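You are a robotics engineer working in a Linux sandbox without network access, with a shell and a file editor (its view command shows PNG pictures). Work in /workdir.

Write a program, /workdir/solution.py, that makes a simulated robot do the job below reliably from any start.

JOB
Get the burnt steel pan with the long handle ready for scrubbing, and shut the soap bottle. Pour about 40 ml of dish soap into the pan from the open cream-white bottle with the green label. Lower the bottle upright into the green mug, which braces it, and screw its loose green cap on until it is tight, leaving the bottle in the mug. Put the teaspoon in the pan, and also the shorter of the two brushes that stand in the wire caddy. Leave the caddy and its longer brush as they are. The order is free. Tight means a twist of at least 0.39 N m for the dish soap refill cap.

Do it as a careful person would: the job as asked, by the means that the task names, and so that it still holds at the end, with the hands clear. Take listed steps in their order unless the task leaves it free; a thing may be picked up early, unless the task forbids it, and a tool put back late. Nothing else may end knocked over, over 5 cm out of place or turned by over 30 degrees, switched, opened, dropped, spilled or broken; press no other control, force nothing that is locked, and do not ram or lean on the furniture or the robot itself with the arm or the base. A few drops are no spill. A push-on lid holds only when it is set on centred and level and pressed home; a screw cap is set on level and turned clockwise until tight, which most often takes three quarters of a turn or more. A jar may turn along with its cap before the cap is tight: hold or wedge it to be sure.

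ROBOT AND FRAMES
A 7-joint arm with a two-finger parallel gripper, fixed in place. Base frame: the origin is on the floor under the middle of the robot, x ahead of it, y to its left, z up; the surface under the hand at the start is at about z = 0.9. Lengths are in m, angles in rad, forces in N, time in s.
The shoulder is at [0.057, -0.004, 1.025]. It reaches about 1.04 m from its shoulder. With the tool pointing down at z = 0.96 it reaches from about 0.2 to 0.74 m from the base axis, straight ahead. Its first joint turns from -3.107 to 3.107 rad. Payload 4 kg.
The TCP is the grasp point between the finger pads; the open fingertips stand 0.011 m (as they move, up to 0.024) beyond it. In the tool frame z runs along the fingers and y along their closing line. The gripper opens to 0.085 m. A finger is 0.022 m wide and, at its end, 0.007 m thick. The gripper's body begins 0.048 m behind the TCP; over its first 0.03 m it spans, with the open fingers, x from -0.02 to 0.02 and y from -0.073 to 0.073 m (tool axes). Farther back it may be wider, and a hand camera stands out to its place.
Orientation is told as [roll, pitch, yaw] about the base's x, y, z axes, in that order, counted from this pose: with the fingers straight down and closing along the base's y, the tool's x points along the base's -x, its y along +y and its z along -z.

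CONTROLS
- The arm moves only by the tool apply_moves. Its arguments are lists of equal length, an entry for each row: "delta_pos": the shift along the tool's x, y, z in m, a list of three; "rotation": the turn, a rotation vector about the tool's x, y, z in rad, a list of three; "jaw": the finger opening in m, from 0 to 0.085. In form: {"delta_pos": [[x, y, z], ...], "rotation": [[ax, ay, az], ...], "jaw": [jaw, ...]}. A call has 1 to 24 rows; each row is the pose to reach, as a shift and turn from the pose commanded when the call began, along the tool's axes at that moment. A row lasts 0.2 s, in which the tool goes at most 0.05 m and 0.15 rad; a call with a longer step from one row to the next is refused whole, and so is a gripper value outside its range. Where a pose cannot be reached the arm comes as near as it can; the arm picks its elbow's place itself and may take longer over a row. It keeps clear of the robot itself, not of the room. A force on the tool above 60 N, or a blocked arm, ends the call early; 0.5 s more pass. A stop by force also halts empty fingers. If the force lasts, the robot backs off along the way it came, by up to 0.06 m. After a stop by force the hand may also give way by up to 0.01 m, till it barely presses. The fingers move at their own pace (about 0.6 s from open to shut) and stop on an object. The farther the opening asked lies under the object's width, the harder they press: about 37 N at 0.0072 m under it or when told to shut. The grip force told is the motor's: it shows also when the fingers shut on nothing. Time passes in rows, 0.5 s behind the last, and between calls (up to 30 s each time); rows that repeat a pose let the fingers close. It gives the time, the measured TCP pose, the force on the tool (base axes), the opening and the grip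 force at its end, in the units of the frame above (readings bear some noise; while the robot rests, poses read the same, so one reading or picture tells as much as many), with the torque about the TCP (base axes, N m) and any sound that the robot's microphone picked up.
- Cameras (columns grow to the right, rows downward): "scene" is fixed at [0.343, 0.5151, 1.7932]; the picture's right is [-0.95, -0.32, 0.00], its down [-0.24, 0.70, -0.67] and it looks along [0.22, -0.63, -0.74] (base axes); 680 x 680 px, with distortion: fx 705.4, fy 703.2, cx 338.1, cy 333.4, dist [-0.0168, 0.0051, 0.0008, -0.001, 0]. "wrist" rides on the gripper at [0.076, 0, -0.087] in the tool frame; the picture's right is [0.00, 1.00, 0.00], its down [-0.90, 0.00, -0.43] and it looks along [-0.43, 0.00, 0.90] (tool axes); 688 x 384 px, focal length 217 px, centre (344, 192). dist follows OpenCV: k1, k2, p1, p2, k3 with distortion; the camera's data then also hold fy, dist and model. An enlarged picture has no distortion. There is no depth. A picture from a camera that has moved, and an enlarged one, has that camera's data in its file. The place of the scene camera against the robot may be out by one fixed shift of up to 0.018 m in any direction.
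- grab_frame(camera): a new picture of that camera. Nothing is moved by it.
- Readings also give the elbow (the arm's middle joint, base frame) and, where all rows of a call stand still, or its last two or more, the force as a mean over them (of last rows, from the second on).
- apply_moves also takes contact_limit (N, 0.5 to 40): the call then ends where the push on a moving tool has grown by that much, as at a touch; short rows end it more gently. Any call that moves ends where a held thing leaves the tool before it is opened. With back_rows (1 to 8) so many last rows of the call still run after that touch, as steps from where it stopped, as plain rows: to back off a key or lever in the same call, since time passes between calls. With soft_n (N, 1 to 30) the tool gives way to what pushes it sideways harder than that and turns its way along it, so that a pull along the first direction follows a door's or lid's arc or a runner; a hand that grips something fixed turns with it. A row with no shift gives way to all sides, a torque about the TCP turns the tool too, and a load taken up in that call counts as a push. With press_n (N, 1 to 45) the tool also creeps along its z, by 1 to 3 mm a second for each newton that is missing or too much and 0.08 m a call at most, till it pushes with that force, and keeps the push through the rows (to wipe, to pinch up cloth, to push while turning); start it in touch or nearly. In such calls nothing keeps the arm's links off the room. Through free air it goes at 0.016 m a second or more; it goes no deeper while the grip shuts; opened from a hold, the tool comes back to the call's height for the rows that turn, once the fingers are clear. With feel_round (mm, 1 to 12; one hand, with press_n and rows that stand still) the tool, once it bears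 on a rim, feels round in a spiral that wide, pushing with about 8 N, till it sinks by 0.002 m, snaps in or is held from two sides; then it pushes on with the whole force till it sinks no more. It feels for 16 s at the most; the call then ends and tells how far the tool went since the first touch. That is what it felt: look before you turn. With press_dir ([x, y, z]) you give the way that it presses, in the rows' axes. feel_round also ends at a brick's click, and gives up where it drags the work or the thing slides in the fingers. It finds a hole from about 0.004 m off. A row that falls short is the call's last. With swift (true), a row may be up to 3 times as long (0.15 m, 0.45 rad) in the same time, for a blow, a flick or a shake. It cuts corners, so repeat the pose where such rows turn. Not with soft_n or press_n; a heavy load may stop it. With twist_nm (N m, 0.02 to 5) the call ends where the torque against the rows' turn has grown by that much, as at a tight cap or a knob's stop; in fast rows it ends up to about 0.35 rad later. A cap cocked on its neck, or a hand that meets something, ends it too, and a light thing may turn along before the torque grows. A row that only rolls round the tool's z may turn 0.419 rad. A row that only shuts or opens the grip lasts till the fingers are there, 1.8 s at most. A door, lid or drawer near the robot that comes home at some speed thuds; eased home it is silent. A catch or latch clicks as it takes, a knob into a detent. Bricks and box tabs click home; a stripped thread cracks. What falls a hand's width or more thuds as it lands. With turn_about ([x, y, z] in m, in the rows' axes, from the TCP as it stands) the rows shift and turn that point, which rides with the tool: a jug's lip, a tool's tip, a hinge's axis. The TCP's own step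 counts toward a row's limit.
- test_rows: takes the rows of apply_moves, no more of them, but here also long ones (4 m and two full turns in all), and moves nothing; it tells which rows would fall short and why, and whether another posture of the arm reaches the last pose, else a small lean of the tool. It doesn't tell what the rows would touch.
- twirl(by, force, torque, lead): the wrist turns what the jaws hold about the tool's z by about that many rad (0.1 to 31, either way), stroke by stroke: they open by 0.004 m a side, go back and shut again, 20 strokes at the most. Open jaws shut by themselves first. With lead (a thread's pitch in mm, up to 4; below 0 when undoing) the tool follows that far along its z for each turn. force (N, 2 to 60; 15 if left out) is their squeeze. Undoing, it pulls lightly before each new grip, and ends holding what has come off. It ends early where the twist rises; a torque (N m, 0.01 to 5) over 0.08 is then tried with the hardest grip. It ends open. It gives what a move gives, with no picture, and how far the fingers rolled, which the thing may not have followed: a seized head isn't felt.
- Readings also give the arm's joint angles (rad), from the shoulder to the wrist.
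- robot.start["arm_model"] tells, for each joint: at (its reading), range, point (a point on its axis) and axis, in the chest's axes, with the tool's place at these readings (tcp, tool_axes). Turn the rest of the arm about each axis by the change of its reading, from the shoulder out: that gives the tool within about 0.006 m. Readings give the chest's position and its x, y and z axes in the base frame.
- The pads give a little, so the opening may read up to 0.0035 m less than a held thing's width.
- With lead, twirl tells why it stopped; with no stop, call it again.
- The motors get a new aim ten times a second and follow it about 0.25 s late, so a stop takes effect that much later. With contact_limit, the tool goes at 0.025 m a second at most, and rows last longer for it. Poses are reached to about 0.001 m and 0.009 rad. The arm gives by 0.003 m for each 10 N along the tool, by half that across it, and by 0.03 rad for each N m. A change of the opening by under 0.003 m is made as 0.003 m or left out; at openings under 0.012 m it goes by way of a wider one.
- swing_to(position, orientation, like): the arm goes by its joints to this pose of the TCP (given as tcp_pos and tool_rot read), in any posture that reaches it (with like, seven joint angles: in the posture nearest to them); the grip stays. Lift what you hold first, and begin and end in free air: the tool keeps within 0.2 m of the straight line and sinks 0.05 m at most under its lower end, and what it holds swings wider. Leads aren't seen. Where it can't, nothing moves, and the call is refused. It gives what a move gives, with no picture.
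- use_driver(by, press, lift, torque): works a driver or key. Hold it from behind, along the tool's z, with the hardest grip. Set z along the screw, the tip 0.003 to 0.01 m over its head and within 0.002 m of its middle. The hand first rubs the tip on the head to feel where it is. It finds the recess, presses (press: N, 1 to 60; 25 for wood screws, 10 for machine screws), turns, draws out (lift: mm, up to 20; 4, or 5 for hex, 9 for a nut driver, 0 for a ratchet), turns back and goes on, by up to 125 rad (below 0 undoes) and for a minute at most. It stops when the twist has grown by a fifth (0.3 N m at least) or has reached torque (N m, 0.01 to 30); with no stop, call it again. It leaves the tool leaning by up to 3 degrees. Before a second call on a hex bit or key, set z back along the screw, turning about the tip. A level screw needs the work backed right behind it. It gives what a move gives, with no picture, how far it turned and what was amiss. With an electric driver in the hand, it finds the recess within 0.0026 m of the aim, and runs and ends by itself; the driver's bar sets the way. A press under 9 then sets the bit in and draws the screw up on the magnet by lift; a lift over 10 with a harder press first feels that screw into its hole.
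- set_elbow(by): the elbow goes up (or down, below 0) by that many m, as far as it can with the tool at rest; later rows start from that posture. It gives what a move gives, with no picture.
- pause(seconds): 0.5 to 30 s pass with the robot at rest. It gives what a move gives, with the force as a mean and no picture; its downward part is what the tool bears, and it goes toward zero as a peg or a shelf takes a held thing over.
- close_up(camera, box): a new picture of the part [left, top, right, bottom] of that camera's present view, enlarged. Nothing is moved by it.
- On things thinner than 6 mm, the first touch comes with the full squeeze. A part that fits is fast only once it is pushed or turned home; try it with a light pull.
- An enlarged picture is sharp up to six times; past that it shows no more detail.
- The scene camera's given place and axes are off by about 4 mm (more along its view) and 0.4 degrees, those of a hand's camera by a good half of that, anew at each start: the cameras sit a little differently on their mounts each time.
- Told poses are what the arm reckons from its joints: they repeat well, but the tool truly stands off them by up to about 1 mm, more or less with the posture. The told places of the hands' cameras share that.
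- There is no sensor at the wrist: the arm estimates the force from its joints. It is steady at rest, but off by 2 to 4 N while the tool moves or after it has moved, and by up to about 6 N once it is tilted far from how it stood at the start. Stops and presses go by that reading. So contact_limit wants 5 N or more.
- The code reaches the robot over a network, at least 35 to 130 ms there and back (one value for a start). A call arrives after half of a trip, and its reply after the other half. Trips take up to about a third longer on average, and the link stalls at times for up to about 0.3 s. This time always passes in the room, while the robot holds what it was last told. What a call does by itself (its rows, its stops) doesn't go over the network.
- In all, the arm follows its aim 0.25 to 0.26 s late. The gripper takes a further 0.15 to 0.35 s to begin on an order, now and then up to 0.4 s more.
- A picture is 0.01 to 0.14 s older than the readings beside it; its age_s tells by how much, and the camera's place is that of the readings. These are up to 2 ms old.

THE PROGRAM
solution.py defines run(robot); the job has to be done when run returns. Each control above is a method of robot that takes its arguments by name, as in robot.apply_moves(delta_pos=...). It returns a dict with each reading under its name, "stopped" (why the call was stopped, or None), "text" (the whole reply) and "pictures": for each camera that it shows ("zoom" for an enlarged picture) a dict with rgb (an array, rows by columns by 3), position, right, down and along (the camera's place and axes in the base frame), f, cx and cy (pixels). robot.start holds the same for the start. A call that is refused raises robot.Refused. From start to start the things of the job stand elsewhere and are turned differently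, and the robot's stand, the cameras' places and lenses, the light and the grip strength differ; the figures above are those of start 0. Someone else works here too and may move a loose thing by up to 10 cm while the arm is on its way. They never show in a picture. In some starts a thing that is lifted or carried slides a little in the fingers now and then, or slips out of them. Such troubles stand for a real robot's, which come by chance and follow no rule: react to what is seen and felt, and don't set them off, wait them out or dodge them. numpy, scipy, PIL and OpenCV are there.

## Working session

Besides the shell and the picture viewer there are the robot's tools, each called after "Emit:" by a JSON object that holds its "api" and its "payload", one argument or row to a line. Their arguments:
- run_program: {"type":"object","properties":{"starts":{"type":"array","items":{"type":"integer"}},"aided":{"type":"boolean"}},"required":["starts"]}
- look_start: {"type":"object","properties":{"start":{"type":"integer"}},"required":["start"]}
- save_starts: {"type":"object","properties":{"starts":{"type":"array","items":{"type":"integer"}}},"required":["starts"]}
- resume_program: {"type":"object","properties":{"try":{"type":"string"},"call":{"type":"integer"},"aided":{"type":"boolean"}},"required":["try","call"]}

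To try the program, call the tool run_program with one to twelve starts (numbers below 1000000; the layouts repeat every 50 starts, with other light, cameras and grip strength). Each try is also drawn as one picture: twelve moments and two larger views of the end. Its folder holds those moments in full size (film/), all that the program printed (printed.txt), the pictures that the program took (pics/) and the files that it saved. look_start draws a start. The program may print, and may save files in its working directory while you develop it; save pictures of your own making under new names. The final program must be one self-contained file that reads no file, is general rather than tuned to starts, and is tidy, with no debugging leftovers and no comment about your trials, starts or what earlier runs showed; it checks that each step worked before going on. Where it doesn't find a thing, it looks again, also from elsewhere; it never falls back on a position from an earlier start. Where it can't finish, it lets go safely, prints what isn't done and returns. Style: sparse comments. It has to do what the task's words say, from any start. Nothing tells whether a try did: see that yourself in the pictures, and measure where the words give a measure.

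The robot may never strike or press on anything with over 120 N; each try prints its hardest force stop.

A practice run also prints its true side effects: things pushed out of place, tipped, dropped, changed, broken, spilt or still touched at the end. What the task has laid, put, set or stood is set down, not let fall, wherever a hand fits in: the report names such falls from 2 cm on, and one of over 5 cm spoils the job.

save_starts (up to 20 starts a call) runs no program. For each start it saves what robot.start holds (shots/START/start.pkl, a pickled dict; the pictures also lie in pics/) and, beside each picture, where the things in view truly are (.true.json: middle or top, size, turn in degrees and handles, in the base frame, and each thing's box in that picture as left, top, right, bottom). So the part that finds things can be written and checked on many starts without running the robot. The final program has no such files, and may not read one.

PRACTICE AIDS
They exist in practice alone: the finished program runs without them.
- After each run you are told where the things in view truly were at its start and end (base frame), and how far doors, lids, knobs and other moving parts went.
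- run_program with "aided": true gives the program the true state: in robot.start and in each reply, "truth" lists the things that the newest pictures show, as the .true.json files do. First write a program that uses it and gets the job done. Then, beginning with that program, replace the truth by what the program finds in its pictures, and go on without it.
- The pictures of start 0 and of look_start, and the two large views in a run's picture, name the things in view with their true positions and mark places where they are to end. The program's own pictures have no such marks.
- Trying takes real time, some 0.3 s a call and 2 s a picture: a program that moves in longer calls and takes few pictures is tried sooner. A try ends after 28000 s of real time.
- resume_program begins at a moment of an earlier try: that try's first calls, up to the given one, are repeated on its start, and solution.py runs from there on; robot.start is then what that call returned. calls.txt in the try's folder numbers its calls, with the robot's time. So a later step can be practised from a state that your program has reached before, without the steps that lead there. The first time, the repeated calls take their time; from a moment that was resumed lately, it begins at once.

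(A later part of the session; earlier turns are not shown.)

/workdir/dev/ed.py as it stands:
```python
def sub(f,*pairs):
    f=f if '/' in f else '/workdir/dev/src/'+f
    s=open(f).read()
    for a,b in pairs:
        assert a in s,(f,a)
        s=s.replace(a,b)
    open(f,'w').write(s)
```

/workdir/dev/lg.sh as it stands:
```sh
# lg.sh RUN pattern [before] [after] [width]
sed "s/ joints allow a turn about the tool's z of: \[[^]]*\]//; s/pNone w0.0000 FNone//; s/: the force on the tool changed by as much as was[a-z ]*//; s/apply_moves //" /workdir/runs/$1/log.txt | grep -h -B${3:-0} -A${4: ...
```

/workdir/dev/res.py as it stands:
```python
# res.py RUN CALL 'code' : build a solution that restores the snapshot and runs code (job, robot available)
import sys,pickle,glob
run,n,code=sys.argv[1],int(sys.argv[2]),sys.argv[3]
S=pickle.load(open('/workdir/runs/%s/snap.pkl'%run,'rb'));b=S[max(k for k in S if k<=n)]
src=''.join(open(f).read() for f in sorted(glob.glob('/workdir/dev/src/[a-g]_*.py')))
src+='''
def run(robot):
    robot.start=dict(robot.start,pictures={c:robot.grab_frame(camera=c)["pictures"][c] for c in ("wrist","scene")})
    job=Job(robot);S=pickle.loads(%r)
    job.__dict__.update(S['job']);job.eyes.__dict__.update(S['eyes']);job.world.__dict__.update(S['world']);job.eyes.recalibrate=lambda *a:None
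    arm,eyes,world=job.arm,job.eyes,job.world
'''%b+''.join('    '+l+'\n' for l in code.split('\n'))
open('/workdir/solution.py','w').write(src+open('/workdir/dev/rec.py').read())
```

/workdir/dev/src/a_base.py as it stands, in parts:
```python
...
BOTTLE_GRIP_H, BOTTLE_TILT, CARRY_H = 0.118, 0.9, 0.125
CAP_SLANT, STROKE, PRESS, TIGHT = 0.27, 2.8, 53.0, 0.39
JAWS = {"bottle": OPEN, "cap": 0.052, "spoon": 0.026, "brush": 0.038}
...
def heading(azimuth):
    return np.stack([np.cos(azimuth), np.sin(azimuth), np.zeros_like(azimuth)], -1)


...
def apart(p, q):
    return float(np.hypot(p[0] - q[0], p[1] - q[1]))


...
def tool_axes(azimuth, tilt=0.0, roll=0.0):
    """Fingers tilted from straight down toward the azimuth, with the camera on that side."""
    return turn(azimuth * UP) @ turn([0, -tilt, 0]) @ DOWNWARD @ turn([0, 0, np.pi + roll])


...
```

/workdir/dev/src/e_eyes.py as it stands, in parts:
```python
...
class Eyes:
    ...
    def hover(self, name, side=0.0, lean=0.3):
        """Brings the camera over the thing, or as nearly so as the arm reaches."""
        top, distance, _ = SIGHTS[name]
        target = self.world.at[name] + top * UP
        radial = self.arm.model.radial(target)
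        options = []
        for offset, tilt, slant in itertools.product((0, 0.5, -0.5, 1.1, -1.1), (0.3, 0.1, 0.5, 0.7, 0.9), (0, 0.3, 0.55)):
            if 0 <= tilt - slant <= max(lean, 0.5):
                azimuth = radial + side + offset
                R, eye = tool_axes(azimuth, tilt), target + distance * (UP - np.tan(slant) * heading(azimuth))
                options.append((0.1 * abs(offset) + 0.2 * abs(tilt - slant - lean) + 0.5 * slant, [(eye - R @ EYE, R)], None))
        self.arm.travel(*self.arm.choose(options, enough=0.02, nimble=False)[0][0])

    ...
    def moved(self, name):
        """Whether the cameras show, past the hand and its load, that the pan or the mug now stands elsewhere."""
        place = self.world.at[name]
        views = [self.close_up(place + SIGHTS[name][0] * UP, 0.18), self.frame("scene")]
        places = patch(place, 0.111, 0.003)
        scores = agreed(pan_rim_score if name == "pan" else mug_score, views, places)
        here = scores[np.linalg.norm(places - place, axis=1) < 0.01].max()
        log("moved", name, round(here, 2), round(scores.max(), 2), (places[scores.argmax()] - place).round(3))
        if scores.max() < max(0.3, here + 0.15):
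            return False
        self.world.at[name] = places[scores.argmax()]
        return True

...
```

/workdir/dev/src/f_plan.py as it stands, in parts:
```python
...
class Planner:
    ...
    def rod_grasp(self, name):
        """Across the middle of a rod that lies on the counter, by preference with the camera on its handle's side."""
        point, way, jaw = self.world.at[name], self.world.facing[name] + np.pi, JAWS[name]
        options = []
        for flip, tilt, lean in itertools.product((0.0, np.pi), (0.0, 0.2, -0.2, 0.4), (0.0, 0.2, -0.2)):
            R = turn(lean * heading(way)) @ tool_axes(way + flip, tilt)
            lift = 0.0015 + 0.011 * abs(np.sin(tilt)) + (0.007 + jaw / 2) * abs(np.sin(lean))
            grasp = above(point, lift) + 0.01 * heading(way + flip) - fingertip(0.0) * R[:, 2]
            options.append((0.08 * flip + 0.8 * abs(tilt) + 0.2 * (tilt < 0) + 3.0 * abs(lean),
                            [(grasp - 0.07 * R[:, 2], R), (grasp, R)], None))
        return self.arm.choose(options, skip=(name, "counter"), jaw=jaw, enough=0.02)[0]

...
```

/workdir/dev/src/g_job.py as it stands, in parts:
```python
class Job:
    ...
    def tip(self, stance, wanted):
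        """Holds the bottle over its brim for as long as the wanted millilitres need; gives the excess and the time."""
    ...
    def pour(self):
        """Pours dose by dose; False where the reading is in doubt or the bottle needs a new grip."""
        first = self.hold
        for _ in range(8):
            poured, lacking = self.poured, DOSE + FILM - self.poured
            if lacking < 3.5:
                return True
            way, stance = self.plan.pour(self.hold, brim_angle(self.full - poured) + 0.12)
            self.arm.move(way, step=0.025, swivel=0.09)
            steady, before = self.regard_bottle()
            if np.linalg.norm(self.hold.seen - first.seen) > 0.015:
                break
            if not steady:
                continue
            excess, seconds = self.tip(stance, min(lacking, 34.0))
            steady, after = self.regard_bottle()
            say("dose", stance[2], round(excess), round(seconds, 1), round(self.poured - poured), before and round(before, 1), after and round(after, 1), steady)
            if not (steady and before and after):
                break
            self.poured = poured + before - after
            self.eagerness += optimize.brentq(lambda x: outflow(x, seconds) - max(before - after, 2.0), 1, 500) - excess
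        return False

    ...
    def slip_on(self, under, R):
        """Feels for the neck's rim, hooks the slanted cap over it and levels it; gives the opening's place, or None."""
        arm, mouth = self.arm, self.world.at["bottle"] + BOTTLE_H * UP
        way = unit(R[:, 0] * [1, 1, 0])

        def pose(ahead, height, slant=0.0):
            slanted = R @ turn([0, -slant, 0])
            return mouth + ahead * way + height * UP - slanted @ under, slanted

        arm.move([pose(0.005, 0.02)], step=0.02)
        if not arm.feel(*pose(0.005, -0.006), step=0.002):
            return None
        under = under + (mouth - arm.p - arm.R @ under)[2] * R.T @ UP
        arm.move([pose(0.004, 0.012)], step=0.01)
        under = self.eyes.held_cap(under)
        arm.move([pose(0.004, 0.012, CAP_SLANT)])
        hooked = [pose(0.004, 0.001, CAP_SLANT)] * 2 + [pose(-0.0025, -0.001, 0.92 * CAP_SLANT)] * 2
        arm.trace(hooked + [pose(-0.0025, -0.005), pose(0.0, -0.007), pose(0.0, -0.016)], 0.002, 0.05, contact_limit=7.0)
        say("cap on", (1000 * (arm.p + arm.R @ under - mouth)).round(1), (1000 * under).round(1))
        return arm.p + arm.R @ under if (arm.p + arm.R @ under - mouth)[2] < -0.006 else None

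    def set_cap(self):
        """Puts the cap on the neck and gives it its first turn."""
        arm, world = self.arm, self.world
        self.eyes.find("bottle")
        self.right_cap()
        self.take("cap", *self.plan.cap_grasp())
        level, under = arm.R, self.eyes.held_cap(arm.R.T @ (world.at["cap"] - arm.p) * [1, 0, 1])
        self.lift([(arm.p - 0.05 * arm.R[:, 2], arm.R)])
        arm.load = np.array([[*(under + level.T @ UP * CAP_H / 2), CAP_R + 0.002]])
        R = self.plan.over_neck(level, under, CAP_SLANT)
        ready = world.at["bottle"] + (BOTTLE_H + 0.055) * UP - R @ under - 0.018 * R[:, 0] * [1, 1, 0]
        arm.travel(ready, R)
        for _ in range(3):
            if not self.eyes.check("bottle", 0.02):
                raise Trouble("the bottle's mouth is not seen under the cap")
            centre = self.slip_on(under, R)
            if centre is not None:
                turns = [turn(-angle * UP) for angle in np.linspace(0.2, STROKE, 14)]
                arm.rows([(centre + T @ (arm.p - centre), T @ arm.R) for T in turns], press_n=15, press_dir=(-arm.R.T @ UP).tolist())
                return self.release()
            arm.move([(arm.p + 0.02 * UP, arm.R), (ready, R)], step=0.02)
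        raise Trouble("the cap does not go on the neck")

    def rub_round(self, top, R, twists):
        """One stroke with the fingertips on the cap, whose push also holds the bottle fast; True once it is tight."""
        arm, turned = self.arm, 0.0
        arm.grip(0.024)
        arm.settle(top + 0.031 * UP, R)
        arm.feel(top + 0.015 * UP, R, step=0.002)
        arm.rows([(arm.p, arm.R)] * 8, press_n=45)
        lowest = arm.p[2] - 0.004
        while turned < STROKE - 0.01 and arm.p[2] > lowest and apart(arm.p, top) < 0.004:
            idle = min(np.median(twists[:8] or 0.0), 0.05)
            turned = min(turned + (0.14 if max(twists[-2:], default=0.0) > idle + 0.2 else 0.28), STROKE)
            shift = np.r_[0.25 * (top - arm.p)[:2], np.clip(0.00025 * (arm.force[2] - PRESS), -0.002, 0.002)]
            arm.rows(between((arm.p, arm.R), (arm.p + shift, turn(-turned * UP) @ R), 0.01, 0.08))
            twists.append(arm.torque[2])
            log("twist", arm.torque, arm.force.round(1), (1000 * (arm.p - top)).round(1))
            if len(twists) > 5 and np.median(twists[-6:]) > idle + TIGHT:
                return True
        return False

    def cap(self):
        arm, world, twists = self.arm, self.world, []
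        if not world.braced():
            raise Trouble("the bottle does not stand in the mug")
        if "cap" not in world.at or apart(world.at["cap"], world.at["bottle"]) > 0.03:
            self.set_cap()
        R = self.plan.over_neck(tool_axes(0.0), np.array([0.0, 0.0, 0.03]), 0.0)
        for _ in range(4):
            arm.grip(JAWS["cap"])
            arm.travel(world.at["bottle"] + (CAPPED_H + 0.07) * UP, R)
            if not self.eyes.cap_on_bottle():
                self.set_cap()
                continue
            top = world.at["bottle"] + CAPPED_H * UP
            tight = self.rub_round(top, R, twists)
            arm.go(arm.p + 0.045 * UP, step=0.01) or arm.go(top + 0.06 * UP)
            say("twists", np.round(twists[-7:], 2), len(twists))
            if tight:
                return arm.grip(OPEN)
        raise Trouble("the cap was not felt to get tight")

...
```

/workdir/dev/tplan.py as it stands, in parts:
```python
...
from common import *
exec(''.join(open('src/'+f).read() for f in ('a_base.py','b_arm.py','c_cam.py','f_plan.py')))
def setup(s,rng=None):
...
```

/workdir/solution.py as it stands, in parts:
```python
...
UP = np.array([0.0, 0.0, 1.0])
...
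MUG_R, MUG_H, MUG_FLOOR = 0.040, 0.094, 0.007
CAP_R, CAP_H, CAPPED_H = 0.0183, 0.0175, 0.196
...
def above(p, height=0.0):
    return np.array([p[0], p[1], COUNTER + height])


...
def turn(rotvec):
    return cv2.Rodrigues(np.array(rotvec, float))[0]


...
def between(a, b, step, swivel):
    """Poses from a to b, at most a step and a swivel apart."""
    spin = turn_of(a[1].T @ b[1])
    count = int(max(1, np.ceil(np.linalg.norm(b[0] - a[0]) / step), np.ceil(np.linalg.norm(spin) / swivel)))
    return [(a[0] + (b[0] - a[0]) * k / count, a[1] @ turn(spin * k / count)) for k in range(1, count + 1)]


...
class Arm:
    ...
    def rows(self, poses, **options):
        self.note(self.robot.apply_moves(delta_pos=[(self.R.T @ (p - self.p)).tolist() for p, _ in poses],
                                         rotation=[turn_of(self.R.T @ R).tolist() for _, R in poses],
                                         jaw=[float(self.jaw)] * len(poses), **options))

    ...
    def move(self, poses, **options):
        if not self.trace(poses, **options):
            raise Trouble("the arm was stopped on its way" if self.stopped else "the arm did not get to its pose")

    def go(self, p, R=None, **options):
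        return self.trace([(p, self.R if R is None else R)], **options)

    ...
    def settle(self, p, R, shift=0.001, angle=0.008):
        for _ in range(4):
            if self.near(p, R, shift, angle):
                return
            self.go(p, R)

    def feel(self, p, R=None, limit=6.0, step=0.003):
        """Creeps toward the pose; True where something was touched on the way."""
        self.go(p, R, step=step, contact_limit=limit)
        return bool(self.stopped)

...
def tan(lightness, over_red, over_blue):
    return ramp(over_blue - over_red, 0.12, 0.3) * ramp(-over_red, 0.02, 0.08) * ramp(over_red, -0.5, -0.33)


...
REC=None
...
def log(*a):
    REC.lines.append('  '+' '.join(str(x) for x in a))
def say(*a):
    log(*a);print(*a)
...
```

```bash
cd /workdir/dev && bash lg.sh 030_start6 "rub_round/grip" 0 0 100; cat > ex_tight.txt <<'E'
R=arm.R;top=above(arm.p,MUG_FLOOR+CAPPED_H);arm.jaw=0.024
def rel():
    T=REC.T;return int((T['cap']['yaw']-T['bottle']['yaw'])%360),int(T['bottle']['yaw']),int(T['mug']['yaw'])
def stroke(press,n,step):
    arm.go(top+0.04*UP,R)
    if press:
        arm.settle(top+0.031*UP,R);arm.feel(top+0.015*UP,R,step=0.002);arm.rows([(arm.p,arm.R)]*8,press_n=min(press,45))
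    tw=[];F=[];rl=[]
    for k in range(1,n+1):
        shift=np.r_[0.25*(top-arm.p)[:2],np.clip(0.00025*(arm.force[2]-press),-0.002,0.002)*(press>0)]
        arm.rows(between((arm.p,arm.R),(arm.p+shift,turn(-k*step*UP)@R),0.01,0.141))
        tw.append(arm.torque[2]);F.append(arm.force[2]);rl.append(rel()[0])
        if arm.stopped: say('STOP',arm.stopped[:80])
    say(press,'F',np.round(np.mean(F[4:]),1),np.round(np.std(F[4:]),1),'T',np.round(np.mean(tw[4:]),3),np.round(np.std(tw[4:]),3),rl[::2],rel(),(1000*(arm.p-top)).round(1))
    log(tw,F)
    arm.go(arm.p+0.03*UP,step=0.01) or arm.go(top+0.04*UP)
    top[:2]=REC.T['cap']['centre'][:2]
stroke(0,20,0.14)
stroke(20,14,0.2)
stroke(20,14,0.2)
stroke(20,20,0.14)
stroke(20,20,0.14)
stroke(35,20,0.14)
stroke(45,20,0.14)
stroke(56,20,0.14)
stroke(0,20,0.14)
E
python3 res.py 030_start9 146 "$(cat ex_tight.txt)" && python3 -m py_compile ../solution.py
```

```text
119 230.1 cap/rub_round/grip p[0.2118, -0.1732, 1.1731] w0.0239 F[-0.4, 1.2, 1.0]  
140 260.7 cap/rub_round/grip p[0.211, -0.1732, 1.1724] w0.0239 F[0.9, -0.1, 1.0]  
```

Emit:
{"api": "resume_program", "payload": {
  "try": "030_start9",
  "call": 146,
  "aided": true
}}

```text
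start 9: the program ran to its end; ended at 500 s after 217 calls; force stops 0; side effects: none; picture: runs/031_start9/film.png
truly, at the start (base frame, m): dish soap refill bottle middle [0.614, -0.227, 0.995], turned 169.0 degrees; burnt milk pan middle [0.807, -0.149, 0.949], turned 60.0 degrees; used mug middle [0.33, -0.092, 0.947], turned 20.0 degrees; used teaspoon middle [0.467, -0.234, 0.907], turned -107.0 degrees; coconut fibre pot brush middle [0.763, 0.185, 1.004], turned 130.0 degrees; dish soap refill cap middle [0.48, -0.1, 0.909], turned -90.0 degrees
truly, at the end (base frame, m): dish soap refill bottle middle [0.314, -0.1, 1.002], turned 63.0 degrees; burnt milk pan middle [0.807, -0.149, 0.949], turned 60.0 degrees; used mug middle [0.332, -0.101, 0.947], turned -2.0 degrees; used teaspoon middle [0.467, -0.234, 0.907], turned -107.0 degrees; coconut fibre pot brush middle [0.763, 0.185, 1.004], turned 130.0 degrees; dish soap refill cap middle [0.314, -0.1, 1.092], turned -46.0 degrees
truly, parts that move: cutlery unit drawer slides from 0 (shut) to 565 (open) mm: 0 at the start, 0 to 0 on the way, 0 at the end; soap pump slides from 0 (shut) to 11 (open) mm: -0 at the start, -0 to -0 on the way, -0 at the end; clip jaw turns from -20 (shut) to 24 (open) degrees: -0 at the start, -0 to -0 on the way, -0 at the end; tap lever turns from 0 (shut) to 18 (open) degrees: 0 at the start, 0 to 0 on the way, 0 at the end
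0 F -0.3 0.4 T 0.059 0.052 [88, 88, 88, 88, 88, 88, 88, 88, 88, 88] (88, -168, 20) [-0.1  0.  40.4]
20 F 19.3 0.7 T 0.122 0.058 [77, 54, 31, 8, 346, 323, 301] (289, -169, 20) [-0.3 -0.4 21.7]
20 F 19.8 0.8 T 0.286 0.054 [278, 267, 265, 266, 266, 265, 265] (265, 60, 18) [ 0.3 -0.1 21.3]
20 F 20.0 1.3 T 0.254 0.062 [266, 265, 266, 265, 265, 266, 266, 265, 265, 266] (266, -85, 16) [ 0.1  0.  21.6]
20 F 20.1 1.2 T 0.334 0.076 [266, 265, 265, 265, 265, 265, 265, 264, 264, 264] (263, 151, 14) [-0.2 -0.2 21.4]
35 F 35.0 1.1 T 0.362 0.073 [260, 258, 258, 258, 259, 258, 259, 259, 258, 259] (258, 3, 10) [ 0.3  0.  21.1]
45 F 44.8 1.1 T 0.452 0.052 [256, 255, 254, 255, 255, 255, 255, 255, 255, 255] (255, -148, 5) [ 0.  -0.1 20.8]
56 F 55.6 1.1 T 0.587 0.081 [253, 253, 253, 253, 253, 252, 252, 252, 251, 252] (250, 64, -1) [-0.2  0.1 20.5]
0 F -0.3 0.5 T 0.082 0.047 [251, 251, 251, 251, 251, 251, 251, 251, 251, 251] (251, 63, -2) [-0.4  0.2 39.7]
```

```bash
cd /workdir/dev && for r in 029_start2 029_start5 030_start6 030_start8 030_start9 030_start10; do echo "== $r"; grep -B2 "^  moved" ../runs/$r/log.txt | grep "close_up\|^  moved" | awk '/close_up/{t=$4} /^  moved/{print t, $0}' | sed 's#/moved.*close_up##'; grep "dose\|standing " ../runs/$r/printed.txt; done; sed -n '/^def agreed/,/^def [a-z_]*_score/p' src/d_a_score.py | head -40; grep -n "def outflow" -A8 src/*.py
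```

```text
== 029_start2
attempt/soap/pour/tip/carry:pan   moved pan 0.59 0.59 [0. 0. 0.]
attempt/soap/pour/tip/carry:pan   moved pan 0.56 0.56 [0. 0. 0.]
attempt/soap/stand_in_mug/carry:mug   moved mug 0.87 0.87 [-0.003  0.003  0.   ]
attempt/spoon/lay   moved pan 0.4 0.4 [0.006 0.003 0.   ]
attempt/spoon/lay   moved pan 0.62 0.63 [0.003 0.018 0.   ]
attempt/brush/lay   moved pan 0.36 0.36 [0.006 0.006 0.   ]
attempt/brush/lay   moved pan 0.47 0.47 [0.006 0.003 0.   ]
standing 298.9 0.0
dose -1 103 3.9 34 299.6 269.1 True
dose -1 62 3.9 11 269.7 258.3 True
== 029_start5
attempt/soap/pour/tip/carry:pan   moved pan 0.56 0.56 [0. 0. 0.]
attempt/soap/pour/tip/carry:pan   moved pan 0.56 0.56 [0. 0. 0.]
attempt/soap/stand_in_mug/carry:mug   moved mug 0.87 0.87 [-0.009  0.006  0.   ]
attempt/spoon/lay   moved pan 0.39 0.39 [0.    0.003 0.   ]
attempt/spoon/lay   moved pan 0.59 0.64 [0.006 0.018 0.   ]
attempt/brush/lay   moved pan 0.3 0.34 [0.009 0.027 0.   ]
attempt/brush/lay   moved pan 0.65 0.65 [ 0.    -0.003  0.   ]
standing 296.4 0.0
dose -1 99 4.5 34 297.7 268.4 True
dose -1 73 2.7 12 267.8 255.1 True
== 030_start6
soap/pour/tip/carry:pan   moved pan 0.66 0.66 [0. 0. 0.]
soap/pour/tip/carry:pan   moved pan 0.65 0.65 [0. 0. 0.]
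soap/stand_in_mug/carry:mug   moved mug 0.85 0.85 [-0.006 -0.003  0.   ]
spoon/lay   moved pan 0.44 0.44 [0.003 0.    0.   ]
spoon/lay   moved pan 0.51 0.58 [0.006 0.015 0.   ]
brush/lay   moved pan 0.45 0.45 [0.003 0.    0.   ]
brush/lay   moved pan 0.42 0.44 [0.027 0.018 0.   ]
standing 297.7 0.0
dose -1 102 3.9 34 298.3 262.7 True
dose -1 54 2.7 5 264.6 255.7 True
== 030_start8
soap/pour/tip/carry:pan   moved pan 0.65 0.65 [0.    0.003 0.   ]
soap/pour/tip/carry:pan   moved pan 0.62 0.62 [0. 0. 0.]
soap/stand_in_mug/carry:mug   moved mug 0.87 0.87 [-0.006  0.003  0.   ]
spoon/lay   moved pan 0.45 0.45 [0. 0. 0.]
spoon/lay   moved pan 0.65 0.65 [0.003 0.    0.   ]
brush/lay   moved pan 0.41 0.42 [-0.003  0.015  0.   ]
brush/lay   moved pan 0.46 0.46 [0. 0. 0.]
standing 295.8 0.0
dose -1 108 3.1 33 295.8 260.2 True
dose -1 46 4.7 5 260.8 255.7 True
== 030_start9
soap/pour/tip/carry:pan   moved pan 0.7 0.7 [0. 0. 0.]
soap/pour/tip/carry:pan   moved pan 0.73 0.73 [0. 0. 0.]
soap/stand_in_mug/carry:mug   moved mug 0.86 0.86 [-0.009  0.     0.   ]
spoon/lay   moved pan 0.41 0.41 [0. 0. 0.]
spoon/lay   moved pan 0.58 0.58 [ 0.003 -0.003  0.   ]
brush/lay   moved pan 0.43 0.43 [ 0.003 -0.003  0.   ]
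brush/lay   moved pan 0.31 0.42 [-0.039 -0.033  0.   ]
standing 295.1 0.0
dose -1 100 4.3 34 295.1 257.6 True
dose -1 39 4.7 4 258.9 251.9 True
== 030_start10
soap/pour/tip/carry:pan   moved pan 0.57 0.57 [0. 0. 0.]
soap/stand_in_mug/carry:mug   moved mug 0.87 0.87 [-0.003  0.006  0.   ]
soap/pour/tip/carry:pan   moved pan 0.55 0.55 [0. 0. 0.]
soap/stand_in_mug/carry:mug   moved mug 0.87 0.87 [-0.006  0.006  0.   ]
spoon/lay   moved pan 0.37 0.37 [0.    0.003 0.   ]
spoon/lay   moved pan 0.53 0.62 [0.006 0.015 0.   ]
brush/lay   moved pan 0.34 0.35 [0.009 0.039 0.   ]
brush/lay   moved pan 0.0 0.45 [ 0.009 -0.006  0.   ]
brush/lay   moved pan 0.35 0.35 [0. 0. 0.]
brush/lay   moved pan 0.0 0.21 [0.048 0.003 0.   ]
standing 295.1 0.0
dose -1 98 4.5 34 295.1 248.8 False
TROUBLE soap the dose is not measured out 
standing 264.6 30.5
dose -1 65 3.3 10 262.7 246.2 True
def agreed(score, views, *args):
    """A score over several views, counted a little lower where few of them see the place."""
    scores = np.array([score(view, *args) for view in views])
    return np.nansum(scores, 0) / (np.isfinite(scores).sum(0) + 0.15 * (len(views) - 1) + 1e-9)


def counter_map(view, centre, half, step):
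    """The counter round a point, as if seen from straight above."""
    places = patch(centre, half, step)
    side = round(np.sqrt(len(places)))
    return view.sample(places.reshape(side, side, 3), 0.4 * step * view.scale(centre).clip(0, 4000))


def oddness(view, centre, half, step):
    """How much each point of the counter differs from the plain surface round it."""
    colour = counter_map(view, centre, half, step)
    unseen = np.isnan(colour[0])
    nearest = tuple(ndimage.distance_transform_edt(unseen, return_distances=False, return_indices=True))
    levels = np.clip(np.nan_to_num(np.dstack([layer[nearest] for layer in colour])) * 50 + 150, 0, 255).astype(np.uint8)
    plain = cv2.medianBlur(levels, 2 * round(0.022 / step) + 1)
    change = np.abs(levels - plain.astype(np.float32)) @ [0.02, 0.03, 0.03]
    uneven = cv2.morphologyEx(plain[..., 0], cv2.MORPH_GRADIENT, np.ones((2 * round(0.005 / step) + 1,) * 2)) / 50
    return np.where(unseen, np.nan, ramp(change - 0.7 * uneven, 0.06, 0.3))


def spoon_scores(views, centre, half, step, azimuths):
src/d_fit.py:227:def outflow(excess, seconds):
src/d_fit.py-228-    return excess - (excess ** -2.0 + 2 * RUNNINESS * seconds) ** -0.5
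```

```bash
cd /workdir/dev && python3 - <<'E'
from ed import *
sub('a_base.py',("0.27, 2.8, 53.0, 0.39","0.27, 2.8, 55.5, 0.39"))
sub('g_job.py',
("""        arm.move([pose(0.005, 0.02)], step=0.02)
        if not arm.feel(*pose(0.005, -0.006), step=0.002):""",
"""        arm.move([pose(0.011, 0.02)], step=0.02)
        if not arm.feel(*pose(0.011, -0.013), step=0.002):"""),
("self.tip(stance, min(lacking, 34.0))","self.tip(stance, 0.8 * lacking)"),
("""        arm, turned = self.arm, 0.0
""","""        arm, turned, firm = self.arm, 0.0, []
"""),
("""        while turned < STROKE - 0.01 and arm.p[2] > lowest and apart(arm.p, top) < 0.004:""",
"""        while turned < STROKE - 0.01 and arm.p[2] > lowest and apart(arm.p, top) < 0.004 and not arm.stopped:"""),
("np.clip(0.00025 * (arm.force[2] - PRESS), -0.002, 0.002)","np.clip(0.00025 * (arm.force[2] - PRESS), -0.003, 0.003)"),
("""            if len(twists) > 5 and np.median(twists[-6:]) > idle + TIGHT:
                return True""",
"""            firm += twists[-1:] * bool(arm.force[2] > PRESS - 5)
            if len(firm) > 6 and np.median(firm[-7:]) > idle + TIGHT and min(firm[-7:]) > idle + 0.15:
                return not arm.stopped"""),
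("""        for _ in range(3):
            over, (p, R) = self.plan.lay""","""        for _ in range(4):
            over, (p, R) = self.plan.lay"""),
)
sub('f_plan.py',
('''"""Across the middle of a rod that lies on the counter, by preference with the camera on its handle's side."""
        point, way, jaw = self.world.at[name], self.world.facing[name] + np.pi, JAWS[name]''',
'''"""Across the middle of a rod that lies on the counter, by preference with the camera toward the end that is to be up."""
        point, way, jaw = self.world.at[name], self.world.facing[name] + np.pi * (name == "spoon"), JAWS[name]'''),
("options.append((0.08 * flip +","options.append(((0.08 if name == \"spoon\" else 0.25) * flip +"))
sub('e_eyes.py',
("""        for offset, tilt, slant in itertools.product((0, 0.5, -0.5, 1.1, -1.1), (0.3, 0.1, 0.5, 0.7, 0.9), (0, 0.3, 0.55)):
            if 0 <= tilt - slant <= max(lean, 0.5):
                azimuth = radial + side + offset
                R, eye = tool_axes(azimuth, tilt), target + distance * (UP - np.tan(slant) * heading(azimuth))
""","""        for offset, tilt, slant, past in itertools.product((0, 0.5, -0.5, 1.1, -1.1), (0.3, 0.1, 0.5, 0.7, 0.9), (0, 0.3, 0.55),
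                                                           (-0.6, 0.6) if len(self.arm.load) else (0,)):
            if 0 <= tilt - slant <= max(lean, 0.5):
                azimuth = radial + side + offset
                R = tool_axes(azimuth, tilt)
                eye = target + distance * (UP - np.tan(slant) * heading(azimuth) + past * R[:, 1])
"""),
('"""Brings the camera over the thing, or as nearly so as the arm reaches."""','"""Brings the camera over the thing, or as nearly so as the arm reaches and its load lets it see."""'),
("""        here = scores[np.linalg.norm(places - place, axis=1) < 0.01].max()
""","""        here = scores[np.linalg.norm(places - place, axis=1) < 0.016].max()
"""),
("""        if scores.max() < max(0.3, here + 0.15):""","""        if scores.max() < max(0.35, here + 0.15):"""))
E
cat src/[a-g]_*.py rec.py > ../solution.py && python3 -m py_compile ../solution.py; cat fake.py | head -60; export OMP_NUM_THREADS=1; timeout 500 python3 fake.py "[50,51,52,53,54,55,56,57,58,59,60,61]" 2>&1 | tail -20
```

```text
import sys,time,glob,traceback
from common import *
exec(''.join(open(f).read() for f in sorted(glob.glob('src/[a-g]_*.py'))))
from tplan import setup as _s
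log=say=lambda *a:None
def one(s,shake=0):
    W0,a0=_s(s%50);Rb=a0.robot;J=Job(Rb);a=J.arm;W=J.world;W.at,W.facing,W.inward=dict(W0.at),W0.facing,W0.inward;E=J.eyes
    note=''
    if s>=50:
        rng=np.random.default_rng(s);n=['bottle','cap','spoon','mug','pan'][s//50%5];old=W.at.pop(n);r=dict(bottle=.033,cap=.02,spoon=.04,mug=.045,pan=.07)[n]
        for _ in range(200):
            p=old+rng.uniform(0.04,0.1)*heading(rng.uniform(0,6.3))
            if W.clearance(np.array([[*(p+0.02*UP),r]]),('counter',))>0.01 and (p-W0.at['cap'])@np.cross(UP,W.inward)<0.05 and (p-W0.at['caddy'])@W.inward>-0.56: break
        else: p=old
        W.at[n]=p;note=n+str((p-old)[:2].round(2))
    S=dict(name='',t=0,short=0,V=290.)
    def swing(q,splits=2): S['t']+=1+np.abs(q-a.q).max()*2;a.q=q;a.p,a.R=a.model.forward(q)[:2];return True
    def rows(poses,**k):
        S['t']+=0.5+0.2*len(poses)
        a.width=a.jaw or WIDTHS[J.held or S['name']];a.stopped=None
        for p,R in poses:
            q=a.model.follow(a.q,p,R)
            if q is None: S['short']+=1;return
            a.q=q;a.p,a.R=a.model.forward(q)[:2]
            if J.held=='cap' and a.jaw==0 and k.get('contact_limit')==6.0 and (a.p+a.R@a.load[0,:3])[2]<1.097+CAP_H/2: a.stopped='touch';return
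        S['rub']=S.get('rub',0)+(a.jaw==0.024);a.torque=np.array([0,0,0.5*(S['rub']>19)]);a.force=np.array([0,0,53.])
    a.swing=swing;a.rows=rows;a.wait=lambda t:None
    for f in ('frame','close_up'): setattr(E,f,lambda *a,**k:None)
    def check(name,*x,**k):
        S['name']=name
        if name=='bottle': W.at[name]=above(W.at[name],MUG_FLOOR*W.braced())
        return True
    def stem(v): S['name']='brush';return unit(UP+0.08*np.cross(UP,W.inward)-0.02*W.inward)
    E.stem=stem;W.facing['cap']=None;E.cap_opening=lambda:-UP;E.gripped_mouth=lambda:(0.072*Hold.SQUARE,None);E.pan_floor=lambda:E.find('pan') or 1
    globals()['differ']=lambda a,b:True;W.spots=[W0.at[n] for n in ('bottle','mug','cap','spoon')]
    E.check=E.measure=check;E.moved=lambda n:False;E.bottle_in_mug=E.cap_on_bottle=lambda:True;E.held_cap=lambda u,*a:u;E.held_mouth=lambda g:(g,None)
    J.gauge=lambda *x:290-J.poured
    exec(open('fake_more.py').read(),dict(globals(),**locals()))
    o=[]
    def survey():
        E.sweep(OUTLOOKS[0]);E.sweep(OUTLOOKS[1])
        E.locate=lambda *a:True;E.spot_caddy();E.find('mug')
        for offset, tilt in ((1.57, 0.1), (0, 0.7), (-1.57, 0.1)): E.hover("mug", offset, tilt)
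    for st in [survey]+[getattr(E,n,None) or getattr(J,n) for n in 'soap cap spoon brush'.split()]:
        t=time.time();t0=S['t']
        try: st();o.append('%d/%.0f'%(S['t']-t0,time.time()-t))
        except Trouble as e: o.append('[%s %s %s]'%(st.__name__,e,'/'.join(f.name for f in traceback.extract_tb(e.__traceback__)[2:])));a.load=NOTHING;J.held=None
    return ' '.join([str(s),note,*o,'short %d'%S['short'] if S['short'] else ''])
if __name__=='__main__':
    from multiprocessing import Pool
    for l in Pool(2).imap(one,eval(sys.argv[1])):
        if len(sys.argv)<3 or '[' in l.split(' ',2)[2].split('] ',1)[-1] or 'short' in l or ' [' in l: print(l,flush=True)
50 cap[ 0.07 -0.01] 50/3 63/7 102/4 29/2 36/3 
51 cap[-0.01 -0.09] 65/2 66/6 99/5 34/2 41/3 
52 cap[-0.07 -0.04] 55/2 66/10 95/3 28/1 41/3 
53 cap[ 0.01 -0.1 ] 59/2 66/6 104/3 27/1 38/2 
54 cap[-0.05 -0.01] 61/2 64/6 102/2 28/1 36/3 
55 cap[ 0.08 -0.03] 57/2 64/5 103/2 31/2 43/3 
56 cap[0.08 0.01] 61/2 66/5 101/2 29/1 40/2 
57 cap[-0.08  0.02] 62/2 65/6 102/2 26/1 41/3 
58 cap[ 0.04 -0.04] 62/2 64/4 101/2 27/1 36/2 
59 cap[-0.03  0.03] 52/1 65/4 102/2 31/1 41/3 
60 cap[0.06 0.01] 60/2 66/5 96/3 32/1 41/3 
61 cap[ 0.01 -0.06] 54/1 65/4 103/2 28/1 40/2 
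```

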